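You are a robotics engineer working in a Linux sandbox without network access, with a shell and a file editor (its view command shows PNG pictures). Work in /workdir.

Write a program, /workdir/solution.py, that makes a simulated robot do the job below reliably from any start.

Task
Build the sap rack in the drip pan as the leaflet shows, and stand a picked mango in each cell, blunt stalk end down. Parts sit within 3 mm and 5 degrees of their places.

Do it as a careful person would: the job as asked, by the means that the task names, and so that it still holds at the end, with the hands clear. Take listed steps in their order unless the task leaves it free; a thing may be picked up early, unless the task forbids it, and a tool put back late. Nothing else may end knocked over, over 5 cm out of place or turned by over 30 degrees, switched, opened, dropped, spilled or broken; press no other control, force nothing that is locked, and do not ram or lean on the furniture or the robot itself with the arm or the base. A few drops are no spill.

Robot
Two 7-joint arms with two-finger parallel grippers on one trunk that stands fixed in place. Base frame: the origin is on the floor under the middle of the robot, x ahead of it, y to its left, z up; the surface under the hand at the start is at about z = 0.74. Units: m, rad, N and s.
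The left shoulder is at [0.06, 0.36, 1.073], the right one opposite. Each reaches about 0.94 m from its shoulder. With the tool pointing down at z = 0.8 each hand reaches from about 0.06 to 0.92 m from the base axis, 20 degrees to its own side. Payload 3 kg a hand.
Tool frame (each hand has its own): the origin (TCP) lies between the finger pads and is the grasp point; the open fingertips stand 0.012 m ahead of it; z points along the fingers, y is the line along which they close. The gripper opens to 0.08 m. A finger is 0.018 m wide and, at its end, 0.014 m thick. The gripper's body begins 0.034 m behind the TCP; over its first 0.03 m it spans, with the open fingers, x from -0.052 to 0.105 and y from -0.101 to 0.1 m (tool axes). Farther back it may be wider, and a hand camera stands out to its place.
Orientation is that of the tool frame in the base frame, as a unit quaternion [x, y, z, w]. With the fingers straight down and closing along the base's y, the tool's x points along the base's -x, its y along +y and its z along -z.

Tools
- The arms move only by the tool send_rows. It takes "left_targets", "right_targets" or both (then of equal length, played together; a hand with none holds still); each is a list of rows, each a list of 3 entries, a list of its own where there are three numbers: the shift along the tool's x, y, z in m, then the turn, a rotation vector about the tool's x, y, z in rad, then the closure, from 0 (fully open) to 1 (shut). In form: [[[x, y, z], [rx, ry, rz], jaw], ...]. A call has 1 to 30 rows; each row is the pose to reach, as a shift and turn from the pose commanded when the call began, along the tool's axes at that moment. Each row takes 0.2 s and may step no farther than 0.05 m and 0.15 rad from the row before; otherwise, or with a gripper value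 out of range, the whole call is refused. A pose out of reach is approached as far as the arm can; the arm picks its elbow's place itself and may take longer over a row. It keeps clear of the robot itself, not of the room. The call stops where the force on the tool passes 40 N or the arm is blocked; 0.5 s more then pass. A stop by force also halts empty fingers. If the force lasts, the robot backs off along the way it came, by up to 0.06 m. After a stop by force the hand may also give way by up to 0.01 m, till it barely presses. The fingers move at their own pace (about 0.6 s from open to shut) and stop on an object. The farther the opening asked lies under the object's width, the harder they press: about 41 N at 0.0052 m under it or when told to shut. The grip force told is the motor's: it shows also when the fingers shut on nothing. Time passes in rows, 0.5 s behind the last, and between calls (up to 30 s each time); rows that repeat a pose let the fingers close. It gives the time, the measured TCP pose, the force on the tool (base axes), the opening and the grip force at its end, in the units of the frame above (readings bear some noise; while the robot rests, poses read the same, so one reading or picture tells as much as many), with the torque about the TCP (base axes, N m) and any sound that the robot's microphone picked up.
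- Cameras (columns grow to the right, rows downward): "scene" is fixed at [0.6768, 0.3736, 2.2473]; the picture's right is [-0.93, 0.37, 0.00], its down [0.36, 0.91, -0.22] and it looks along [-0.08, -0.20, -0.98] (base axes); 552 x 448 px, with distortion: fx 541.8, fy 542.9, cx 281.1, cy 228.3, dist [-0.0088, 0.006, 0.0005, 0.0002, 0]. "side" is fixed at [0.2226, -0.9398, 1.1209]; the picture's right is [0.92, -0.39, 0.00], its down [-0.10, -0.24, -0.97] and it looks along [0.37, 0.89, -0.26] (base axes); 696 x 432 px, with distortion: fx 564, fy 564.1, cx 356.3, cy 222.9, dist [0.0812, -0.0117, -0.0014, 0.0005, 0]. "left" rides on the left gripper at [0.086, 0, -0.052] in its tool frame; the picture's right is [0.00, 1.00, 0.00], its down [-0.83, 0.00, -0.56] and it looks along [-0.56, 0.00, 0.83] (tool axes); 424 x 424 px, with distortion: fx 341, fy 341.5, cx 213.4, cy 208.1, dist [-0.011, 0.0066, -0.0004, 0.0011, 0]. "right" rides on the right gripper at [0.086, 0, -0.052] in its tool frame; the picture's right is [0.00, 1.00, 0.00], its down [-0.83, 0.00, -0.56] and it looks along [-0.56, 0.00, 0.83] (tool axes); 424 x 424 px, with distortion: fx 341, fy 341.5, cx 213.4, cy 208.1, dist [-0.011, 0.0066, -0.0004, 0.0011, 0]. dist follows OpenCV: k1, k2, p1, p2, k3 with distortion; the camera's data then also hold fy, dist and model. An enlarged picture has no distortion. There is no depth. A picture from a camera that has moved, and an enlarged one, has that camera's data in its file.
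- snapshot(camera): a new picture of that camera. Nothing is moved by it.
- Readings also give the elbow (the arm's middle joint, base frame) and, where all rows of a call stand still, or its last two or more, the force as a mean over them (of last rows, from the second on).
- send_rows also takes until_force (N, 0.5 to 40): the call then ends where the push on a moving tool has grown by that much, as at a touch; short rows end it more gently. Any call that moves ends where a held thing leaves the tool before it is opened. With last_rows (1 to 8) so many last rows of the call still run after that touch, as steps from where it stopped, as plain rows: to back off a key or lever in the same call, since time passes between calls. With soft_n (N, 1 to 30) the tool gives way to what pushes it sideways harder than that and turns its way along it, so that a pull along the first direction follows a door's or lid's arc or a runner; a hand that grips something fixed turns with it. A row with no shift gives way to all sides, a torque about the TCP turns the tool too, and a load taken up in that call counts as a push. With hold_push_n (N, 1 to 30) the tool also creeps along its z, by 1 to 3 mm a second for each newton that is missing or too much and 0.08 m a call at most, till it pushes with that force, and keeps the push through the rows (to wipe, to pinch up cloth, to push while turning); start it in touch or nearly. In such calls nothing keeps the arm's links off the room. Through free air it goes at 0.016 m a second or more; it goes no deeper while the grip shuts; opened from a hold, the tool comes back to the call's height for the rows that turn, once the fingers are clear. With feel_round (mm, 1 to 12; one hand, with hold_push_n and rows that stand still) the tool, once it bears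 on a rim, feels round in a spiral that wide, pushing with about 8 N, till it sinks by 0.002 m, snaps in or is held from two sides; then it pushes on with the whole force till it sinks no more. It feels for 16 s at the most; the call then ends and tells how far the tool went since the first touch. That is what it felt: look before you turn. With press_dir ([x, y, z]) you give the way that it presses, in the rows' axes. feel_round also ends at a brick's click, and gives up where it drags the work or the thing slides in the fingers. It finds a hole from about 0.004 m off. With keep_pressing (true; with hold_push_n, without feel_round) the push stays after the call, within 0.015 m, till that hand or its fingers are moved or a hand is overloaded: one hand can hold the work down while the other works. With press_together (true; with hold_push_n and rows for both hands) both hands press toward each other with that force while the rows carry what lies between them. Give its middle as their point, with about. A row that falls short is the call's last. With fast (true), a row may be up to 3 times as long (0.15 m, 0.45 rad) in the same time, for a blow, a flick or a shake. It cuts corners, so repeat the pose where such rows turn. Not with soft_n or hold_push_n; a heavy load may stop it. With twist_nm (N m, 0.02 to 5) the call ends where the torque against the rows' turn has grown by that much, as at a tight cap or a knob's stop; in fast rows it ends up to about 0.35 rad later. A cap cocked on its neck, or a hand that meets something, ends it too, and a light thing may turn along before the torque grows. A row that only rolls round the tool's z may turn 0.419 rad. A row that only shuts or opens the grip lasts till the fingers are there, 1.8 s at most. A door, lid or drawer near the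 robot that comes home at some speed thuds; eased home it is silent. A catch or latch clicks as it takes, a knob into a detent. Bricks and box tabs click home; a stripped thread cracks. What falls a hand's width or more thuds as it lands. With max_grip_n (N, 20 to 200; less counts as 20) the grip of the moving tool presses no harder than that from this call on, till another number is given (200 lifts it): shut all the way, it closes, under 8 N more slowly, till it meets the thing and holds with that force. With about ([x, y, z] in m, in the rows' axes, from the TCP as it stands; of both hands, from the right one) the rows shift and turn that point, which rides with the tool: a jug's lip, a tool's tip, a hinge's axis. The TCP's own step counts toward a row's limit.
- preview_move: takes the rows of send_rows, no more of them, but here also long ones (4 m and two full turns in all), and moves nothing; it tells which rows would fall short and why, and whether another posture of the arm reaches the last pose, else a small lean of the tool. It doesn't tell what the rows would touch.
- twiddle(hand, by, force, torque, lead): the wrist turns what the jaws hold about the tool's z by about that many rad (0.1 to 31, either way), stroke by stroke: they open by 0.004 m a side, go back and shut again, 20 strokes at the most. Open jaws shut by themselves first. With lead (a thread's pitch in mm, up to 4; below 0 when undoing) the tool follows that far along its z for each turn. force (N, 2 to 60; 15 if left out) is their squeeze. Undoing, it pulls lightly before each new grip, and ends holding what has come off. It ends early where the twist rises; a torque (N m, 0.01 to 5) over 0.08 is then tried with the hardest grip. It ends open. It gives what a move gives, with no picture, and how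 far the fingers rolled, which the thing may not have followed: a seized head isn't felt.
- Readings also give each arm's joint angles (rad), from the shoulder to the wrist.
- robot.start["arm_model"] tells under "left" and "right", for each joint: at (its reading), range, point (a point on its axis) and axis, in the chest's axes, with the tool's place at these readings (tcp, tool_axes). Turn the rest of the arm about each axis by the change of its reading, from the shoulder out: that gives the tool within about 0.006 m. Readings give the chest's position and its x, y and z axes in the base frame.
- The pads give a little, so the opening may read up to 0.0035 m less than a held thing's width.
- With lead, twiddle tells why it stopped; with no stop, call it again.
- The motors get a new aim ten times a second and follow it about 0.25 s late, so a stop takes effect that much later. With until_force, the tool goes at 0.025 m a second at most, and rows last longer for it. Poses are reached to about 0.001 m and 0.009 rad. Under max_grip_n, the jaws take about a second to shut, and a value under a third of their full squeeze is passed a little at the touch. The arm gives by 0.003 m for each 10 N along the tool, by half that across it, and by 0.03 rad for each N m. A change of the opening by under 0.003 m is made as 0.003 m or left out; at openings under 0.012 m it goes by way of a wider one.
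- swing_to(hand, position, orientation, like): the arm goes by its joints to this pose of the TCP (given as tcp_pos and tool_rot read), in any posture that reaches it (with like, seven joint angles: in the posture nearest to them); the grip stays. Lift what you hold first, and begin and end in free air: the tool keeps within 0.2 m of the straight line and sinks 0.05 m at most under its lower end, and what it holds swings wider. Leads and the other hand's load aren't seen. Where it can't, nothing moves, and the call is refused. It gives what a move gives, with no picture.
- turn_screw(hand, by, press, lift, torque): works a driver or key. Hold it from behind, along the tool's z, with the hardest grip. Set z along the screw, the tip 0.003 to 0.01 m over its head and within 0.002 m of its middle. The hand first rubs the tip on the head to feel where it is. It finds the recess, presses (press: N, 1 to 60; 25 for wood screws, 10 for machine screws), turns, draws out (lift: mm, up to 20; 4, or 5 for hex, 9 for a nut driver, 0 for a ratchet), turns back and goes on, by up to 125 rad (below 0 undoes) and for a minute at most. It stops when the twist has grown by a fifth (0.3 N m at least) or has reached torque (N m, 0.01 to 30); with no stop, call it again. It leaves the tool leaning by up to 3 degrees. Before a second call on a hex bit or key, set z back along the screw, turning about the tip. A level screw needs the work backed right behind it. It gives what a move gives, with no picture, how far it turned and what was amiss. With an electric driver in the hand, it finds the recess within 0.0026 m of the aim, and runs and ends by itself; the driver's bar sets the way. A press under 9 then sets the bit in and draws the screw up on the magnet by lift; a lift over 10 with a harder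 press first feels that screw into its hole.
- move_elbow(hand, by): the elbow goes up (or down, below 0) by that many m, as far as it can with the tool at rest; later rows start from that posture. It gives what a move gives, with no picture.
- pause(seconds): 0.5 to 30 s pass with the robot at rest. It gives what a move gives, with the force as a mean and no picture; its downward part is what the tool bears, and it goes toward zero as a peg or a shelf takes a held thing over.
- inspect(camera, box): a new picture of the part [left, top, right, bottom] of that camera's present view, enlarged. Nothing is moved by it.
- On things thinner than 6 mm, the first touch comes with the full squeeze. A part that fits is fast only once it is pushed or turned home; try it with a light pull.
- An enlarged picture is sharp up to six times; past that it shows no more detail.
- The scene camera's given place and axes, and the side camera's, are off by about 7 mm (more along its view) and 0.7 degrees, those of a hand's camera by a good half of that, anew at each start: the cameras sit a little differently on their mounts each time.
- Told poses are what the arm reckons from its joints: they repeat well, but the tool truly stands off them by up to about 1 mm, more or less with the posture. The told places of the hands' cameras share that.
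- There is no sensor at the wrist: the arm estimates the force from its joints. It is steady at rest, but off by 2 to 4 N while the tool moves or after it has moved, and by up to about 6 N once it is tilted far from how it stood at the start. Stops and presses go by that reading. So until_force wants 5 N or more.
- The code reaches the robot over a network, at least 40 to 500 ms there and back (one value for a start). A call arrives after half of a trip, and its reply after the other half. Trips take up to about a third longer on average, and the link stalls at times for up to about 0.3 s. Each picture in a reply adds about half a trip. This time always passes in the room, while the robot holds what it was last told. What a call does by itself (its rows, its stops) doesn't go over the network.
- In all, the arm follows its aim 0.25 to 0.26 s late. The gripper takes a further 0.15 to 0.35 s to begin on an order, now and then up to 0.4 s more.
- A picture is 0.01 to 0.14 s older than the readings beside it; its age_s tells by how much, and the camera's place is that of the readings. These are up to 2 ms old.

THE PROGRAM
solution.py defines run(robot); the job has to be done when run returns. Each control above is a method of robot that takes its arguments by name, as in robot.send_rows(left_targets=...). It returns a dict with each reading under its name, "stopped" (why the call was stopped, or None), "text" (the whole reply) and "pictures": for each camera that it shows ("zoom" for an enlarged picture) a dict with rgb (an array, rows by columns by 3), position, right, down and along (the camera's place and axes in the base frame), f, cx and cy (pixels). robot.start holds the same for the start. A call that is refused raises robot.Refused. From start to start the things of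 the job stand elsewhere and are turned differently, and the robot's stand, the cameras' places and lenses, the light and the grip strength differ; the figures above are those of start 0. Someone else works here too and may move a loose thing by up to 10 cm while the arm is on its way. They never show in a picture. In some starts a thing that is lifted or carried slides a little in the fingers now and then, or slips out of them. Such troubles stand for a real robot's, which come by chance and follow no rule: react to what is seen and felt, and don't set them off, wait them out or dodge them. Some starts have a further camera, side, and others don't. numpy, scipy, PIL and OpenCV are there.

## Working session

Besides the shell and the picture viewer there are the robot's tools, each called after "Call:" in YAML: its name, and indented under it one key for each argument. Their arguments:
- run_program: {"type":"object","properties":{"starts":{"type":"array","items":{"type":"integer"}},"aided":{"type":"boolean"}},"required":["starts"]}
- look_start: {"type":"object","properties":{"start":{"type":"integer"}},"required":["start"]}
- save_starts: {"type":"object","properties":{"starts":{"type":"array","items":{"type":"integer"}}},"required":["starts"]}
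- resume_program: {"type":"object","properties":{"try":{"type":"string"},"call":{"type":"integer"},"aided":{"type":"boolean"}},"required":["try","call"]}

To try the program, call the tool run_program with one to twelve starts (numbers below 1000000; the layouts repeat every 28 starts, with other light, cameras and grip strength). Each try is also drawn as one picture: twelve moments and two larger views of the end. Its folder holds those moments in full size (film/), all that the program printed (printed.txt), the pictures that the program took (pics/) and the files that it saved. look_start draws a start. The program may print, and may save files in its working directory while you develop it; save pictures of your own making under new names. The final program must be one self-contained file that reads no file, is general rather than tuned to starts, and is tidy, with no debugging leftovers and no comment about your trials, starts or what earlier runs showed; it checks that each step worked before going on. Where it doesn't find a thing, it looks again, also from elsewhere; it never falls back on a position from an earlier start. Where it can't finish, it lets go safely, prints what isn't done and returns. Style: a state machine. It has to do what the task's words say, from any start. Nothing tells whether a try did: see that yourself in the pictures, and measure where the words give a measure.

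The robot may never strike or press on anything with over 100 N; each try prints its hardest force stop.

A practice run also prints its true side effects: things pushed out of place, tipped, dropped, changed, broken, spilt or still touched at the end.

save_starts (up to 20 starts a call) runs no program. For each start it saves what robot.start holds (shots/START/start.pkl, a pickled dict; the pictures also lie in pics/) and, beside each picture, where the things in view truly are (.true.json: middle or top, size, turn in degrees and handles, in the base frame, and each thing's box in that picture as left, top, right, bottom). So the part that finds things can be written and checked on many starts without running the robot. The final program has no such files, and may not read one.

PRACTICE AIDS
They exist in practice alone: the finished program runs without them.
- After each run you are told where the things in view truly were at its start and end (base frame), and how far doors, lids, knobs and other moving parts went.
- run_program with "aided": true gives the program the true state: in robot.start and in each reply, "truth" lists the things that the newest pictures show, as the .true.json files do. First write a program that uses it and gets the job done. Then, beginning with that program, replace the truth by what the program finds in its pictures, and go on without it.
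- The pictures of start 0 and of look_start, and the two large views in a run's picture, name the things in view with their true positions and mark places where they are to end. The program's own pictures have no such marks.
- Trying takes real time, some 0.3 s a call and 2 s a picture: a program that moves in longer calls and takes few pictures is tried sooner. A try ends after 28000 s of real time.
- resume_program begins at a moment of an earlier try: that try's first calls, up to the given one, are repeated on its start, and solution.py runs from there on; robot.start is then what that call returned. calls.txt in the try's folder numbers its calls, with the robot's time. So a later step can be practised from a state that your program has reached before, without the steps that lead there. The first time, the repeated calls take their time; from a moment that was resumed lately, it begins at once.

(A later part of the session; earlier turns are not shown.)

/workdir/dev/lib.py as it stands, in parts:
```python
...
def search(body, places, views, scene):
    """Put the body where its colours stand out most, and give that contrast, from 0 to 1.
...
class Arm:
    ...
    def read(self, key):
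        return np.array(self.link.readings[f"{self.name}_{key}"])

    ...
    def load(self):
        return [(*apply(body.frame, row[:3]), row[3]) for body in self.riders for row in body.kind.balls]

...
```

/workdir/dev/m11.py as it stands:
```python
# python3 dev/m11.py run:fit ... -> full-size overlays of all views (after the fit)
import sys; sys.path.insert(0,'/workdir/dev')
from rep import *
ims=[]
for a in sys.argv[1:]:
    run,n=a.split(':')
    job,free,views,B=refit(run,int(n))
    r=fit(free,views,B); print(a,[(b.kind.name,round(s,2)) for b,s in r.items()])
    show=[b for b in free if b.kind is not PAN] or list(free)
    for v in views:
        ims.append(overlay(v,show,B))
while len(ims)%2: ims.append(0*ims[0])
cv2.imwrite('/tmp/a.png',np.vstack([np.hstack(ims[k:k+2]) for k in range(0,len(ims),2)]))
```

View /workdir/runs/030_start66/film.png

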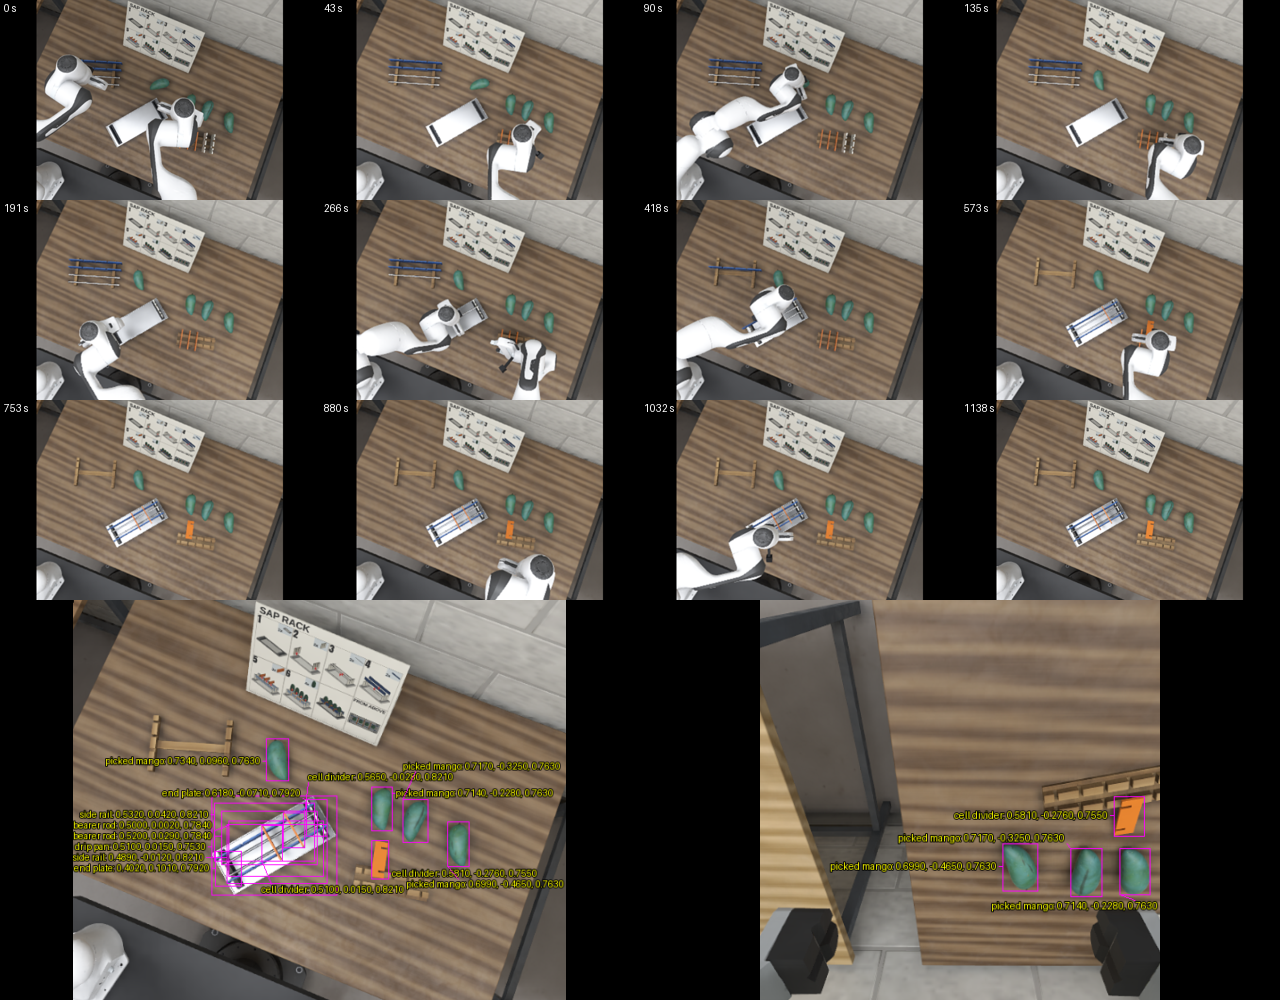

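```bash
cd /workdir; awk -F'[][]' '$2>=95 && $2<=222' runs/030_start61/debug.txt | grep -v "mango\|rod\|rail\|leaflet\|drip\|divider" | cut -c1-170 | head -120
```

```text
[97] left at [ 443.  -220.4  833.1] F [ 1.2 -1.7  0.9] w 0.0154 g 0.1
[101] left at [ 443.  -220.6  832.1] F [ 0.1 -1.3  0.9] w 0.0046 g 30.2
[102] NOTE lost send_rows [ 443. -220.  859.] 
[102] SETBACK a thing has slipped out of the fingers
[102] == recover cpu 31s real 133s
[103] left at [ 443.2 -220.4  859.1] F [0.3 0.6 0.5] w 0.01 g 0.0
[104] left at [ 443.5 -220.4  979.8] F [ 0.6 -1.  -0.7] w 0.01 g 0.0
[104] == survey cpu 31s real 135s
[105] left at [ 443.4 -220.4  979.6] F [ 0.5 -1.1 -0.5] w 0.08 g 0.0
[115] right at [ 300.4 -579.7 1179.6] F [-0.6 -1.4 -0.4] w 0.0796 g 0.0
[121] == take_stock cpu 32s real 144s
[121] fit104 plate stand share 0.75 moved [-1.21  0.68 -0.22 -0.02  0.    0.19] at [ 418.59 -185.85  740.6 ] 33.6
[123] left at [ 300.3  579.7 1180.1] F [ 0.5  0.1 -0.4] w 0.08 g 0.1
[127] fit110 end plate share 0.89 moved [ 0.74  0.39 -0.75  0.02 -0.4  -0.08] at [315.65  36.79 744.74] 95.6
[127] SEAT end plate 0 [-0.37  0.4  -0.75] [0.41 0.08]
[127] fit120 end plate share 0.00 moved [ 0.29  0.04 -0.   -0.15  0.01  0.  ] at [ 465.31 -255.61  748.62] 33.6
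[127] fit121 end plate share 0.00 moved [ 0.4   0.04 -0.   -0.16  0.01  0.  ] at [ 465.63 -255.36  748.62] 33.6
[127] fit122 end plate share 0.00 moved [-0.04  0.02 -0.   -0.01 -0.    0.  ] at [ 471.29 -251.65  748.63] 33.6
[127] fit123 end plate share 0.37 moved [-0.27 -0.3   0.02 -0.89 -0.01  0.01] at [ 441.77 -221.23  748.62] 33.6
[127] fit124 end plate share 0.38 moved [-0.03 -0.18  0.01 -0.43  0.    0.03] at [ 441.85 -221.39  748.63] 33.7
[127] fit125 end plate share 0.37 moved [-0.27 -0.3   0.02 -0.89 -0.01  0.01] at [ 441.77 -221.23  748.62] 33.6
[127]    plate stand None [ 418.59 -185.85  740.6 ] 33.6 up 1.0
[127]    end plate 0 [316.11  36.09 745.5 ] 95.7 up 1.0
[127]    end plate None [ 441.85 -221.39  748.63] 33.7 up 1.0
[127] == choose cpu 39s real 156s
[127] plan right end plate seat 1 cost 0.7 lean 0 x 0 camx -1.0 az 180 [ 0.56  0.51  0.13  1.64 -0.08  1.   -0.95]
[127] == approach cpu 45s real 163s
[129] right at [ 299.9 -580.4 1180.1] F [ 0.3 -0.3  0.2] w 0.0152 g 0.0
[132] fit142 plate stand share 0.72 moved [ 0.15 -0.32 -0.03  0.04  0.03  0.07] at [ 418.89 -186.03  740.57] 33.7
[132] fit143 end plate share 0.38 moved [ 0.22 -0.24 -0.    0.09 -0.01  0.  ] at [ 442.52 -221.62  748.58] 33.7
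[134] fit144 plate stand share 0.66 moved [ 0.14  1.03 -0.37 -0.05 -0.03 -0.03] at [ 418.43 -185.09  740.19] 33.7
[134] fit145 end plate share 0.46 moved [ 0.08 -0.32 -0.02 -0.36 -0.1   0.02] at [ 442.27 -220.91  748.23] 33.7
[134] == grasp cpu 46s real 171s
[138] stopped: stopped in row 5 (right hand): the force on the tool changed by as much as was asked; the commanded pose now l
[138] right at [ 441.1 -219.3  854.9] F [-0.4 -1.3  0.2] w 0.0152 g 0.0
[139] stopped: stopped in row 2 (right hand): the force on the tool changed by as much as was asked; the commanded pose now l
[139] right at [ 441.1 -219.1  854.8] F [ 0.1 -0.8  1.1] w 0.0152 g 0.0
[140] stopped: stopped in row 2 (right hand): the force on the tool changed by as much as was asked; the commanded pose now l
[140] right at [ 441.1 -218.9  854.7] F [-1.3 -0.7  1.9] w 0.0152 g 0.1
[140] SETBACK the right hand did not get to its goal: stopped in row 2 (right hand): the force on the tool changed by as much as was asked; the commanded pose now lies on
[140] == recover cpu 46s real 174s
[141] right at [ 440.3 -218.9  980.3] F [-0.9  0.2 -0.6] w 0.0152 g 0.0
[141] == survey cpu 46s real 175s
[143] left at [ 300.4  579.8 1180. ] F [-0.1 -0.4  1. ] w 0.08 g 0.1
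[153] right at [ 300.1 -580.4 1180.1] F [0.6 0.3 0.2] w 0.08 g 0.1
[161] == take_stock cpu 47s real 185s
[161] fit149 plate stand share 0.43 moved [-1.55 -0.58 -0.29 -0.02  0.01  0.05] at [ 420.47 -186.43  739.9 ] 33.7
[161] fit150 plate stand share 0.43 moved [-1.55 -0.58 -0.29 -0.02  0.01  0.05] at [ 420.47 -186.43  739.9 ] 33.7
[163] left at [ 300.3  579.8 1179.9] F [ 0.4 -0.5 -0.6] w 0.08 g 0.0
[167] fit156 end plate share 0.90 moved [ 0.83  0.28 -0.88 -0.01 -0.44 -0.11] at [315.28  36.9  744.66] 95.7
[167] SEAT end plate 0 [-0.29  0.46 -0.88] [0.45 0.11]
[167] fit157 end plate share 0.33 moved [ 2.13 -0.07 -0.01  0.4   0.04  0.02] at [ 446.14 -221.11  747.95] 33.8
[167] fit158 end plate share 0.39 moved [ 1.07 -0.03 -0.01  0.03  0.03  0.03] at [ 447.05 -220.54  747.94] 33.8
[167] fit159 end plate share 0.41 moved [ 1.03 -0.07 -0.01  0.35  0.04  0.07] at [ 447.3  -220.33  747.96] 33.9
[167]    plate stand None [ 420.47 -186.43  739.9 ] 33.7 up 1.0
[167]    end plate 0 [315.65  36.11 745.55] 95.8 up 1.0
[167]    end plate None [ 447.3  -220.33  747.96] 33.9 up 1.0
[167] == choose cpu 56s real 200s
[167] plan right end plate seat 1 cost 3.5 lean -24 x 0 camx -0.9 az 180 [ 0.72  0.69  0.06  1.33 -0.37  1.41 -0.78]
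[167] == approach cpu 64s real 209s
[169] right at [ 300.5 -579.7 1179.6] F [-0.2 -0.8  0.6] w 0.0151 g 0.0
[172] fit187 plate stand share 0.72 moved [-0.12  1.68  0.21  0.13 -0.02  0.02] at [ 419.43 -185.11  740.11] 33.7
[172] fit188 end plate share 0.31 moved [ 0.05  0.12 -0.    0.44  0.   -0.2 ] at [ 446.26 -218.88  748.07] 33.7
[174] fit189 plate stand share 0.68 moved [-0.34  0.65 -0.54 -0.11 -0.02 -0.06] at [ 418.79 -184.75  739.57] 33.7
[174] fit190 end plate share 0.35 moved [ 0.32 -0.16  0.   -0.36  0.01  0.04] at [ 445.93 -218.5   747.62] 33.7
[174] == grasp cpu 64s real 215s
[177] stopped: stopped in row 5 (right hand): the force on the tool changed by as much as was asked; the commanded pose now l
[177] right at [ 445.1 -216.9  857.4] F [-0.2 -1.4  2. ] w 0.0151 g 0.0
[178] stopped: stopped in row 2 (right hand): the force on the tool changed by as much as was asked; the commanded pose now l
[178] right at [ 445.4 -216.6  857.4] F [ 1.4 -0.4  2.7] w 0.0151 g 0.1
[179] stopped: stopped in row 2 (right hand): the force on the tool changed by as much as was asked; the commanded pose now l
[179] right at [ 445.3 -216.4  857.3] F [ 0.6 -0.4  1.5] w 0.0151 g 0.0
[179] SETBACK the right hand did not get to its goal: stopped in row 2 (right hand): the force on the tool changed by as much as was asked; the commanded pose now lies on
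[179] == recover cpu 64s real 217s
[180] right at [ 444.6 -216.9  979.4] F [-0.6 -0.2 -0.3] w 0.0151 g 0.0
[180] == survey cpu 64s real 218s
[182] left at [ 300.2  579.7 1179.9] F [-0.6 -1.8  0.6] w 0.08 g 0.0
[192] right at [ 300.2 -580.5 1180.3] F [-0.4 -0.6 -0.6] w 0.08 g 0.0
[200] == take_stock cpu 66s real 228s
[200] fit194 plate stand share 0.53 moved [-2.3   0.09 -0.09  0.    0.01  0.15] at [ 419.82 -185.95  739.47] 33.8
[202] left at [ 300.1  580.  1180. ] F [ 0.1 -2.1  0.8] w 0.08 g 0.0
[206] fit200 end plate share 0.88 moved [ 0.47  0.63 -1.7  -0.07 -0.3  -0.01] at [314.57  36.2  743.52] 95.8
[206] SEAT end plate 0 [-0.69  0.23 -1.71] [0.3  0.08]
[206] fit201 end plate share 0.33 moved [ 0.09  0.05  0.01 -0.43  0.01  0.03] at [ 447.1  -219.54  747.53] 33.8
[206] fit202 end plate share 0.35 moved [-0.04  0.03  0.01 -0.14  0.    0.04] at [ 447.05 -219.54  747.53] 33.9
[206] fit203 end plate share 0.32 moved [-0.16  0.05  0.01 -0.2   0.03 -0.  ] at [ 448.97 -218.28  747.54] 33.8
[206]    plate stand None [ 419.82 -185.95  739.47] 33.8 up 1.0
[206]    end plate 0 [315.25  35.8  745.22] 95.8 up 1.0
[206]    end plate None [ 447.05 -219.54  747.53] 33.9 up 1.0
[206] == choose cpu 73s real 243s
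[206] plan left end plate seat 1 cost 3.8 lean 0 x 0 camx -1.0 az 0 [ 0.39  0.3   0.13  1.97 -0.04  0.87 -0.93]
[206] == approach cpu 80s real 252s
[207] left at [ 482.2  127.5 1040.9] F [ 1.2 -1.  -0.4] w 0.0148 g 0.1
[212] fit233 plate stand share 0.75 moved [ 0.31  1.14  0.18  0.09  0.   -0.33] at [ 419.45 -184.83  739.65] 33.5
[212] fit234 end plate share 0.50 moved [0.26 0.02 0.   0.21 0.02 0.  ] at [ 446.7  -218.43  747.65] 33.5
[214] fit235 plate stand share 0.70 moved [ 0.34 -0.24  0.07 -0.08 -0.02 -0.03] at [ 419.87 -184.84  739.73] 33.5
[214] fit236 end plate share 0.43 moved [-0.   -0.27 -0.01 -0.44  0.    0.04] at [ 447.23 -218.67  747.79] 33.5
[214] == grasp cpu 81s real 258s
[218] stopped: stopped in row 6 (left hand): the force on the tool changed by as much as was asked; the commanded pose now li
[218] left at [ 445.3 -216.6  855.4] F [ 0.9 -0.8  1.8] w 0.0148 g 0.1
[219] stopped: stopped in row 2 (left hand): the force on the tool changed by as much as was asked; the commanded pose now li
[219] left at [ 445.7 -216.7  855.4] F [-0.2 -1.   2.1] w 0.0148 g 0.0
[220] stopped: stopped in row 3 (left hand): the force on the tool changed by as much as was asked; the commanded pose now li
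[220] left at [ 445.8 -216.9  855.5] F [ 0.3 -1.4  0.7] w 0.0146 g 0.0
[220] SETBACK the left hand did not get to its goal: stopped in row 3 (left hand): the force on the tool changed by as much as was asked; the commanded pose now lies on t
[220] == recover cpu 81s real 260s
[221] left at [ 445.3 -216.5  979.3] F [ 0.6 -0.2  0.4] w 0.0148 g 0.1
[221] == survey cpu 81s real 261s
[222] left at [ 445.5 -216.9  979.6] F [0.1 0.  0.6] w 0.0797 g 0.0
```

```bash
cd /workdir; python3 dev/m11.py 030_start61:123 030_start61:143 030_start61:145; python3 - <<'E'
import cv2
a=cv2.imread('/tmp/a.png'); cv2.imwrite('/tmp/a.png',cv2.resize(a,None,fx=0.75,fy=0.75,interpolation=cv2.INTER_AREA))
import pickle
st,log=pickle.load(open('runs/030_start61/log.pkl','rb'))
for i in (120,131,133):
    for t in log[i][2].get('truth',[]):
        if t['name'] in('end plate','plate stand'): print(i,{k:v for k,v in t.items() if k!='box'})
print(log[101][2]['text'][:1500])
E
```

```text
030_start61:123 [('end plate', np.float64(0.37))]
030_start61:143 [('end plate', np.float64(0.38))]
030_start61:145 [('end plate', np.float64(0.49))]
120 {'name': 'end plate', 'centre': [0.439, -0.216, 0.795], 'size': [0.104, 0.005, 0.095], 'yaw': 34.0, 'tilt': 8, 'foot_top_z': [0.748, 0.843]}
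120 {'name': 'end plate', 'centre': [0.316, 0.036, 0.792], 'size': [0.104, 0.005, 0.095], 'yaw': 96.0, 'tilt': 0, 'foot_top_z': [0.744, 0.839]}
131 {'name': 'end plate', 'centre': [0.439, -0.216, 0.795], 'size': [0.104, 0.005, 0.095], 'yaw': 34.0, 'tilt': 8, 'foot_top_z': [0.748, 0.843]}
131 {'name': 'end plate', 'centre': [0.316, 0.036, 0.792], 'size': [0.104, 0.005, 0.095], 'yaw': 96.0, 'tilt': 0, 'foot_top_z': [0.744, 0.839]}
131 {'name': 'plate stand', 'centre': [0.42, -0.186, 0.75], 'size': [0.21, 0.07, 0.02], 'yaw': -56.0, 'tilt': 0, 'foot_top_z': [0.74, 0.76]}
133 {'name': 'end plate', 'centre': [0.439, -0.216, 0.795], 'size': [0.104, 0.005, 0.095], 'yaw': 34.0, 'tilt': 8, 'foot_top_z': [0.748, 0.843]}
133 {'name': 'end plate', 'centre': [0.316, 0.036, 0.792], 'size': [0.104, 0.005, 0.095], 'yaw': 96.0, 'tilt': 0, 'foot_top_z': [0.744, 0.839]}
133 {'name': 'plate stand', 'centre': [0.42, -0.186, 0.75], 'size': [0.21, 0.07, 0.02], 'yaw': -56.0, 'tilt': 0, 'foot_top_z': [0.74, 0.76]}
time: 208.2
left_tcp_pos: [0.4432, -0.2204, 0.8591]
left_tool_rot: [0.958, 0.288, 0.005, 0.001]
left_force: [0.3, 0.8, 0.4]
left_wrist_torque: [0.08, 0.01, 0.02]
left_gripper_width: 0.0
left_grip_force: 21.1
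left_joint angles: [0.81, 0.712, 0.213, 1.602, -0.199, 0.845, -1.452]
left_elbow: [0.232, 0.1541, 1.2588]
right_tcp_pos: [0.3005, -0.5797, 1.18]
right_tool_rot: [0.0, 1.0, -0.001, 0.0]
right_force: [0.0, 0.2, -0.8]
right_wrist_torque: [-0.05, 0.03, 0.05]
right_gripper_width: 0.0146
right_grip_force: 0.0
right_joint angles: [-0.545, -0.756, -0.141, 2.463, -0.099, 1.431, -0.635]
right_elbow: [-0.081, -0.2879, 1.3592]
left joints allow a turn about the tool's z of: [2.443, -4.014]
chest position: [-0.0001, -0.0, 1.0732]
chest axes: [[1.0, 0.0, 0.0001], [0.0, 1.0, 0.0], [-0.0001, 0.0, 1.0]]
stopped in row 6 (left hand): the held thing left the tool; the commanded pose is now the measured one
```

View /tmp/a.png

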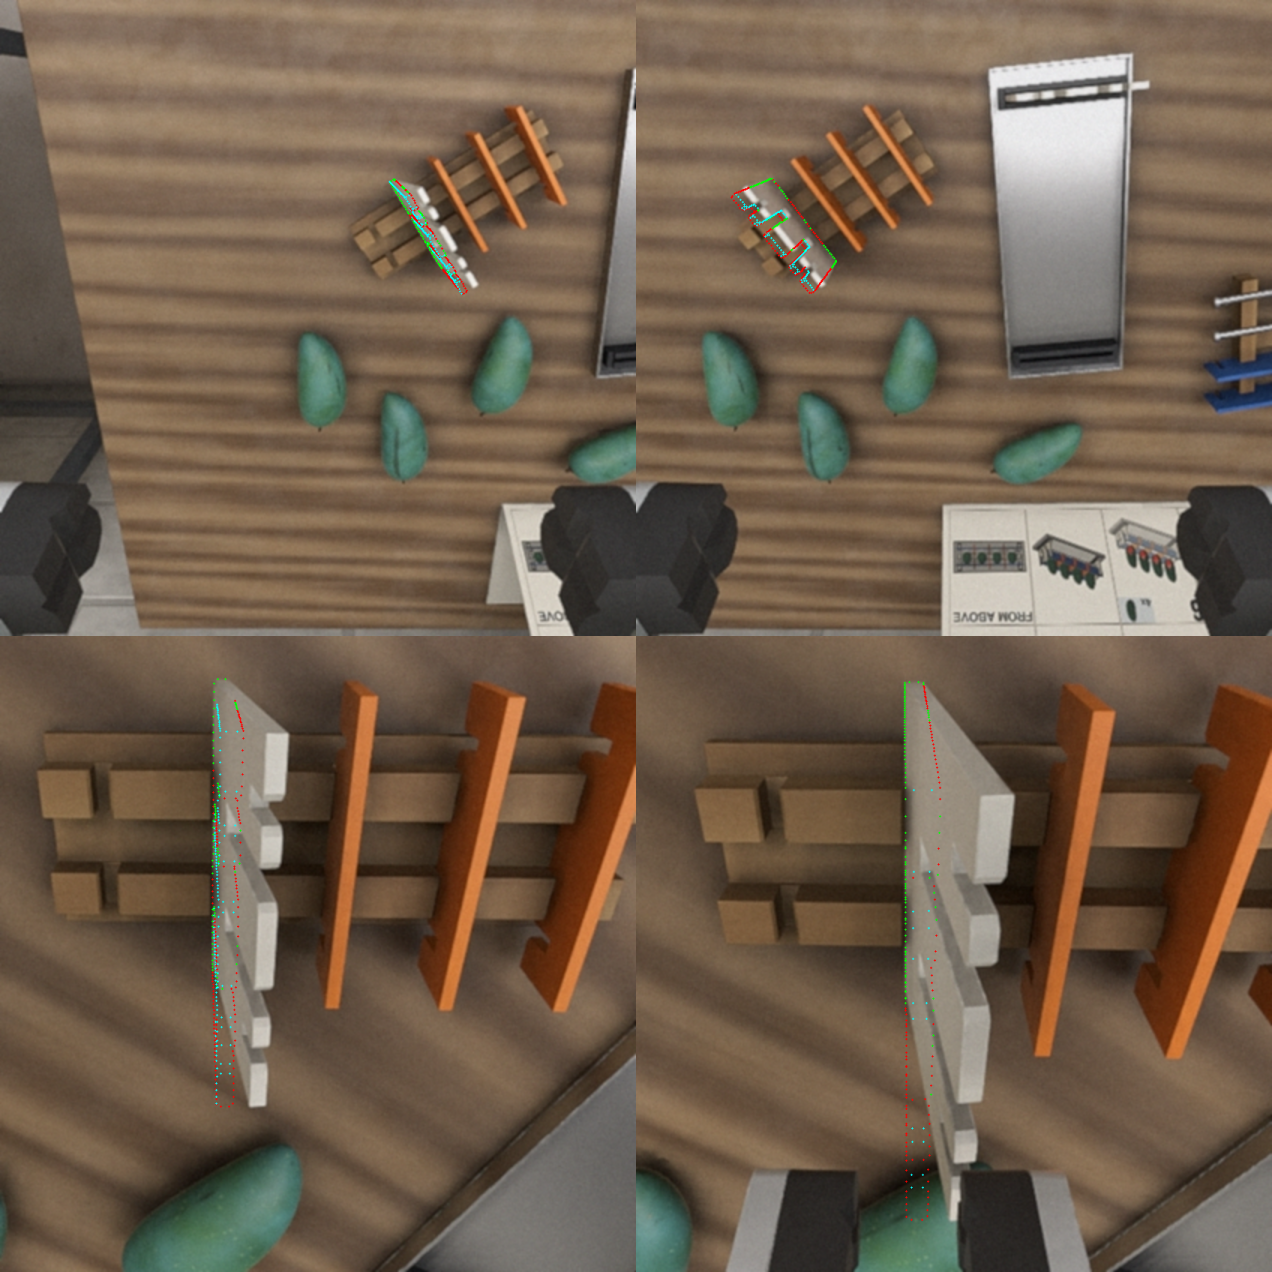

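```bash
cd /workdir; cat > dev/m21.py <<'E'
import glob,re,pickle
n=0
for d in sorted(glob.glob('runs/02[2-9]*')+glob.glob('runs/03*')):
    try: L=open(d+'/debug.txt').read().split('\n')
    except FileNotFoundError: continue
    n+=1; state=part=''
    for l in L:
        if '== ' in l: state=l.split()[2]
        m=re.search(r' plan \w+ (?:\w+ )?(\w+) seat',l)
        if m: part=m[1]
        if 'SETBACK' in l and 'slip' in l or 'NOTE lost' in l: print(d[5:],state,part,l[:90])
print(n)
E
python3 dev/m21.py | grep -v "SETBACK a thing"
```

```text
022_start2 carry plate [78] SETBACK the end plate has slipped out of the fingers
024_start10 carry mango [495] NOTE lost swing_to [ 443.   36. 1110.] thud
024_start10 carry mango [595] NOTE lost swing_to [ 391.   80. 1110.] thud
024_start11 grasp divider [300] NOTE lost send_rows [470. -85. 868.] 
024_start16 grasp plate [85] NOTE lost send_rows [ 558. -349.  917.] 
024_start8 grasp rail [277] NOTE lost send_rows [708. 473. 807.] 
026_start16 carry divider [293] SETBACK the cell divider has slipped out of the fingers
026_start16 recover divider [294] NOTE lost send_rows thud
026_start16 insert mango [603] NOTE lost send_rows [563. -77. 881.] 
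027_start31 grasp rail [217] NOTE lost send_rows [575. 424. 801.] 
028_start34 grasp mango [61] NOTE lost send_rows 
029_start90 grasp plate [108] NOTE lost send_rows [ 663. -300.  940.] 
030_start118 grasp divider [362] NOTE lost send_rows [ 658. -131.  872.] 
030_start61 grasp plate [102] NOTE lost send_rows [ 443. -220.  859.] 
030_start66 grasp rail [240] NOTE lost send_rows [703. 355. 877.] 
030_start66 grasp divider [397] NOTE lost send_rows [ 524. -290.  897.] 
57
```

```bash
cd /workdir
cat dev/xh.py | head -70; cat build.sh; sed -n 1,40p dev/x1.py
```

```text
class X:
    def __init__(s,robot,h): s.robot=robot; s.r=robot.start; s.h=h; s.c=0
    def rd(s,tag):
        r,h=s.r,s.h
        print(tag, 'w%.1f'%(r[h+'_gripper_width']*1e3), 'g%.1f'%r[h+'_grip_force'], (r['stopped'] or '')[31:45], end=' | ')
    def P(s): return pose(Rotation.from_quat(s.r[s.h+'_tool_rot']).as_matrix(), s.r[s.h+'_tcp_pos'])
    def rows(s,steps,**k):
        s.r=s.robot.send_rows(**{s.h+'_targets':[[list(map(float,a[:3])),list(map(float,a[3:])),s.c] for a in steps]},**k)
    def op(s,w,**k):
        s.c=1-w/80; s.rows(np.zeros((2,6)),**k); s.rd('ask%.1f'%w)
    def line(s,T,n,**k):
        v=to_vector(inverse(s.P())@T); s.rows([v*i/n for i in range(1,n+1)],**k)
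    def pause(s,t): s.r=s.robot.pause(seconds=t); s.rd('pause')
    def pic(s): s.robot.inspect(camera=s.h,box=[0,0,424,424])

def LM(x,y,yaw): return level(x*MM,y*MM,TABLE+23.5*MM,yaw*DEG)@turn(y=-6.2*DEG)
M4=[LM(682.47,-317.45,-15.7),LM(667.55,-434.58,11.5),LM(712.15,-219.41,-8.4),LM(699.91,-97.16,-81.8)]
def GG(x=-22,y=0.4,bend=6,lean=10,z=0): return shift(x*MM,y*MM,z*MM)@turn(z=bend*DEG)@turn(y=-lean*DEG)@POINT_DOWN@turn(z=np.pi)
def goto(x,T):
    x.line(shift(z=0.09)@x.P(),6); x.line(shift(z=0.09)@T,16); x.line(shift(z=0.02)@T,5); x.line(T,6); x.line(T,2); x.line(T,2)
#!/bin/bash
# ./build.sh [debug]
cd /workdir
cat src/[a-z]_*.py > dev/lib.py
if [ "$1" = debug ]; then cat src/[a-z]_*.py dev/debug.py > solution.py; else cat src/[a-z]_*.py > solution.py; fi
cat src/[a-z]_*.py dev/debug.py > dev/libd.py
python3 -c "import ast;ast.parse(open('solution.py').read())"

def run(robot):
    np.set_printoptions(precision=2,suppress=True)
    robot.start['arm_model']=MODEL; robot.start['pictures']={'right':None,'left':None}
    link=Link(robot); arm=link.arms[0]; arm.closure=1-0.047/0.08
    q=np.array([1.23,0.28,-0.38,2.06,2.16,-0.26,-1.89]); q0=arm.joints; print(q0)
    def tr(tag,t,like):
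        T=arm.chain.forward(t[None])[0][0]
        k=dict(like=list(map(float,like))) if like is not None else {}
        try:
            link.call('swing_to',hand='right',position=T[:3,3].tolist(),orientation=Rotation.from_matrix(T[:3,:3]).as_quat().tolist(),**k); print(tag,'ok',arm.joints,'%.1f'%link.readings['time']); return True
        except Setback as e: print(tag,'refused')
    for f in (0.25,0.5,0.7,0.85,1):
        t=q0+(q-q0)*f; tr(f,t,t)
    tr('cur',q,arm.joints); tr('none',q,None)
    way=to_vector(inverse(arm.pose)@arm.chain.forward(q[None])[0][0])
    print(robot.preview_move(right_targets=[[list(way[:3]*k/8),list(way[3:]*k/8),arm.closure] for k in range(1,9)])['text'][:300])
    tr('again',q,q)
```

```bash
cd /workdir; ls; ls dev src; wc -l src/*; cat build.sh
```

```text
build.sh
dev
pics
runs
shots
solution.py
src
start0
dev:
b1.py
b2.py
b3.py
b4.py
b5.py
bundle_cam.pkl
bundle_tcp.pkl
core0.py
data.py
debug.py
ed.py
feas.py
fing0.pkl
fing1.pkl
geo0.py
kin0.py
lay.py
lib.py
libd.py
m.png
m1.py
m10.py
m11.py
m12.py
m13.py
m14.py
m15.py
m16.py
m17.py
m18.py
m19.py
m2.png
m2.py
m20.py
m21.py
m3.py
m4.py
m5.py
m6.py
m7.py
m8.py
m9.py
m_cam.png
m_tcp.png
mango.pkl
mg.py
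mont.py
mounts.pkl
o1.txt
o2.txt
rep.py
rp.py
t1.py
t2.py
t3.py
t4.py
t5.py
t6.py
t7.py
t8.py
vis0.py
x0.py
x1.py
xh.py

src:
a_head.py
b_shapes.py
c_vision.py
d_arm.py
e_room.py
f_job.py
  100 src/a_head.py
  299 src/b_shapes.py
  395 src/c_vision.py
  281 src/d_arm.py
  341 src/e_room.py
  568 src/f_job.py
 1984 total
#!/bin/bash
# ./build.sh [debug]
cd /workdir
cat src/[a-z]_*.py > dev/lib.py
if [ "$1" = debug ]; then cat src/[a-z]_*.py dev/debug.py > solution.py; else cat src/[a-z]_*.py > solution.py; fi
cat src/[a-z]_*.py dev/debug.py > dev/libd.py
python3 -c "import ast;ast.parse(open('solution.py').read())"
```

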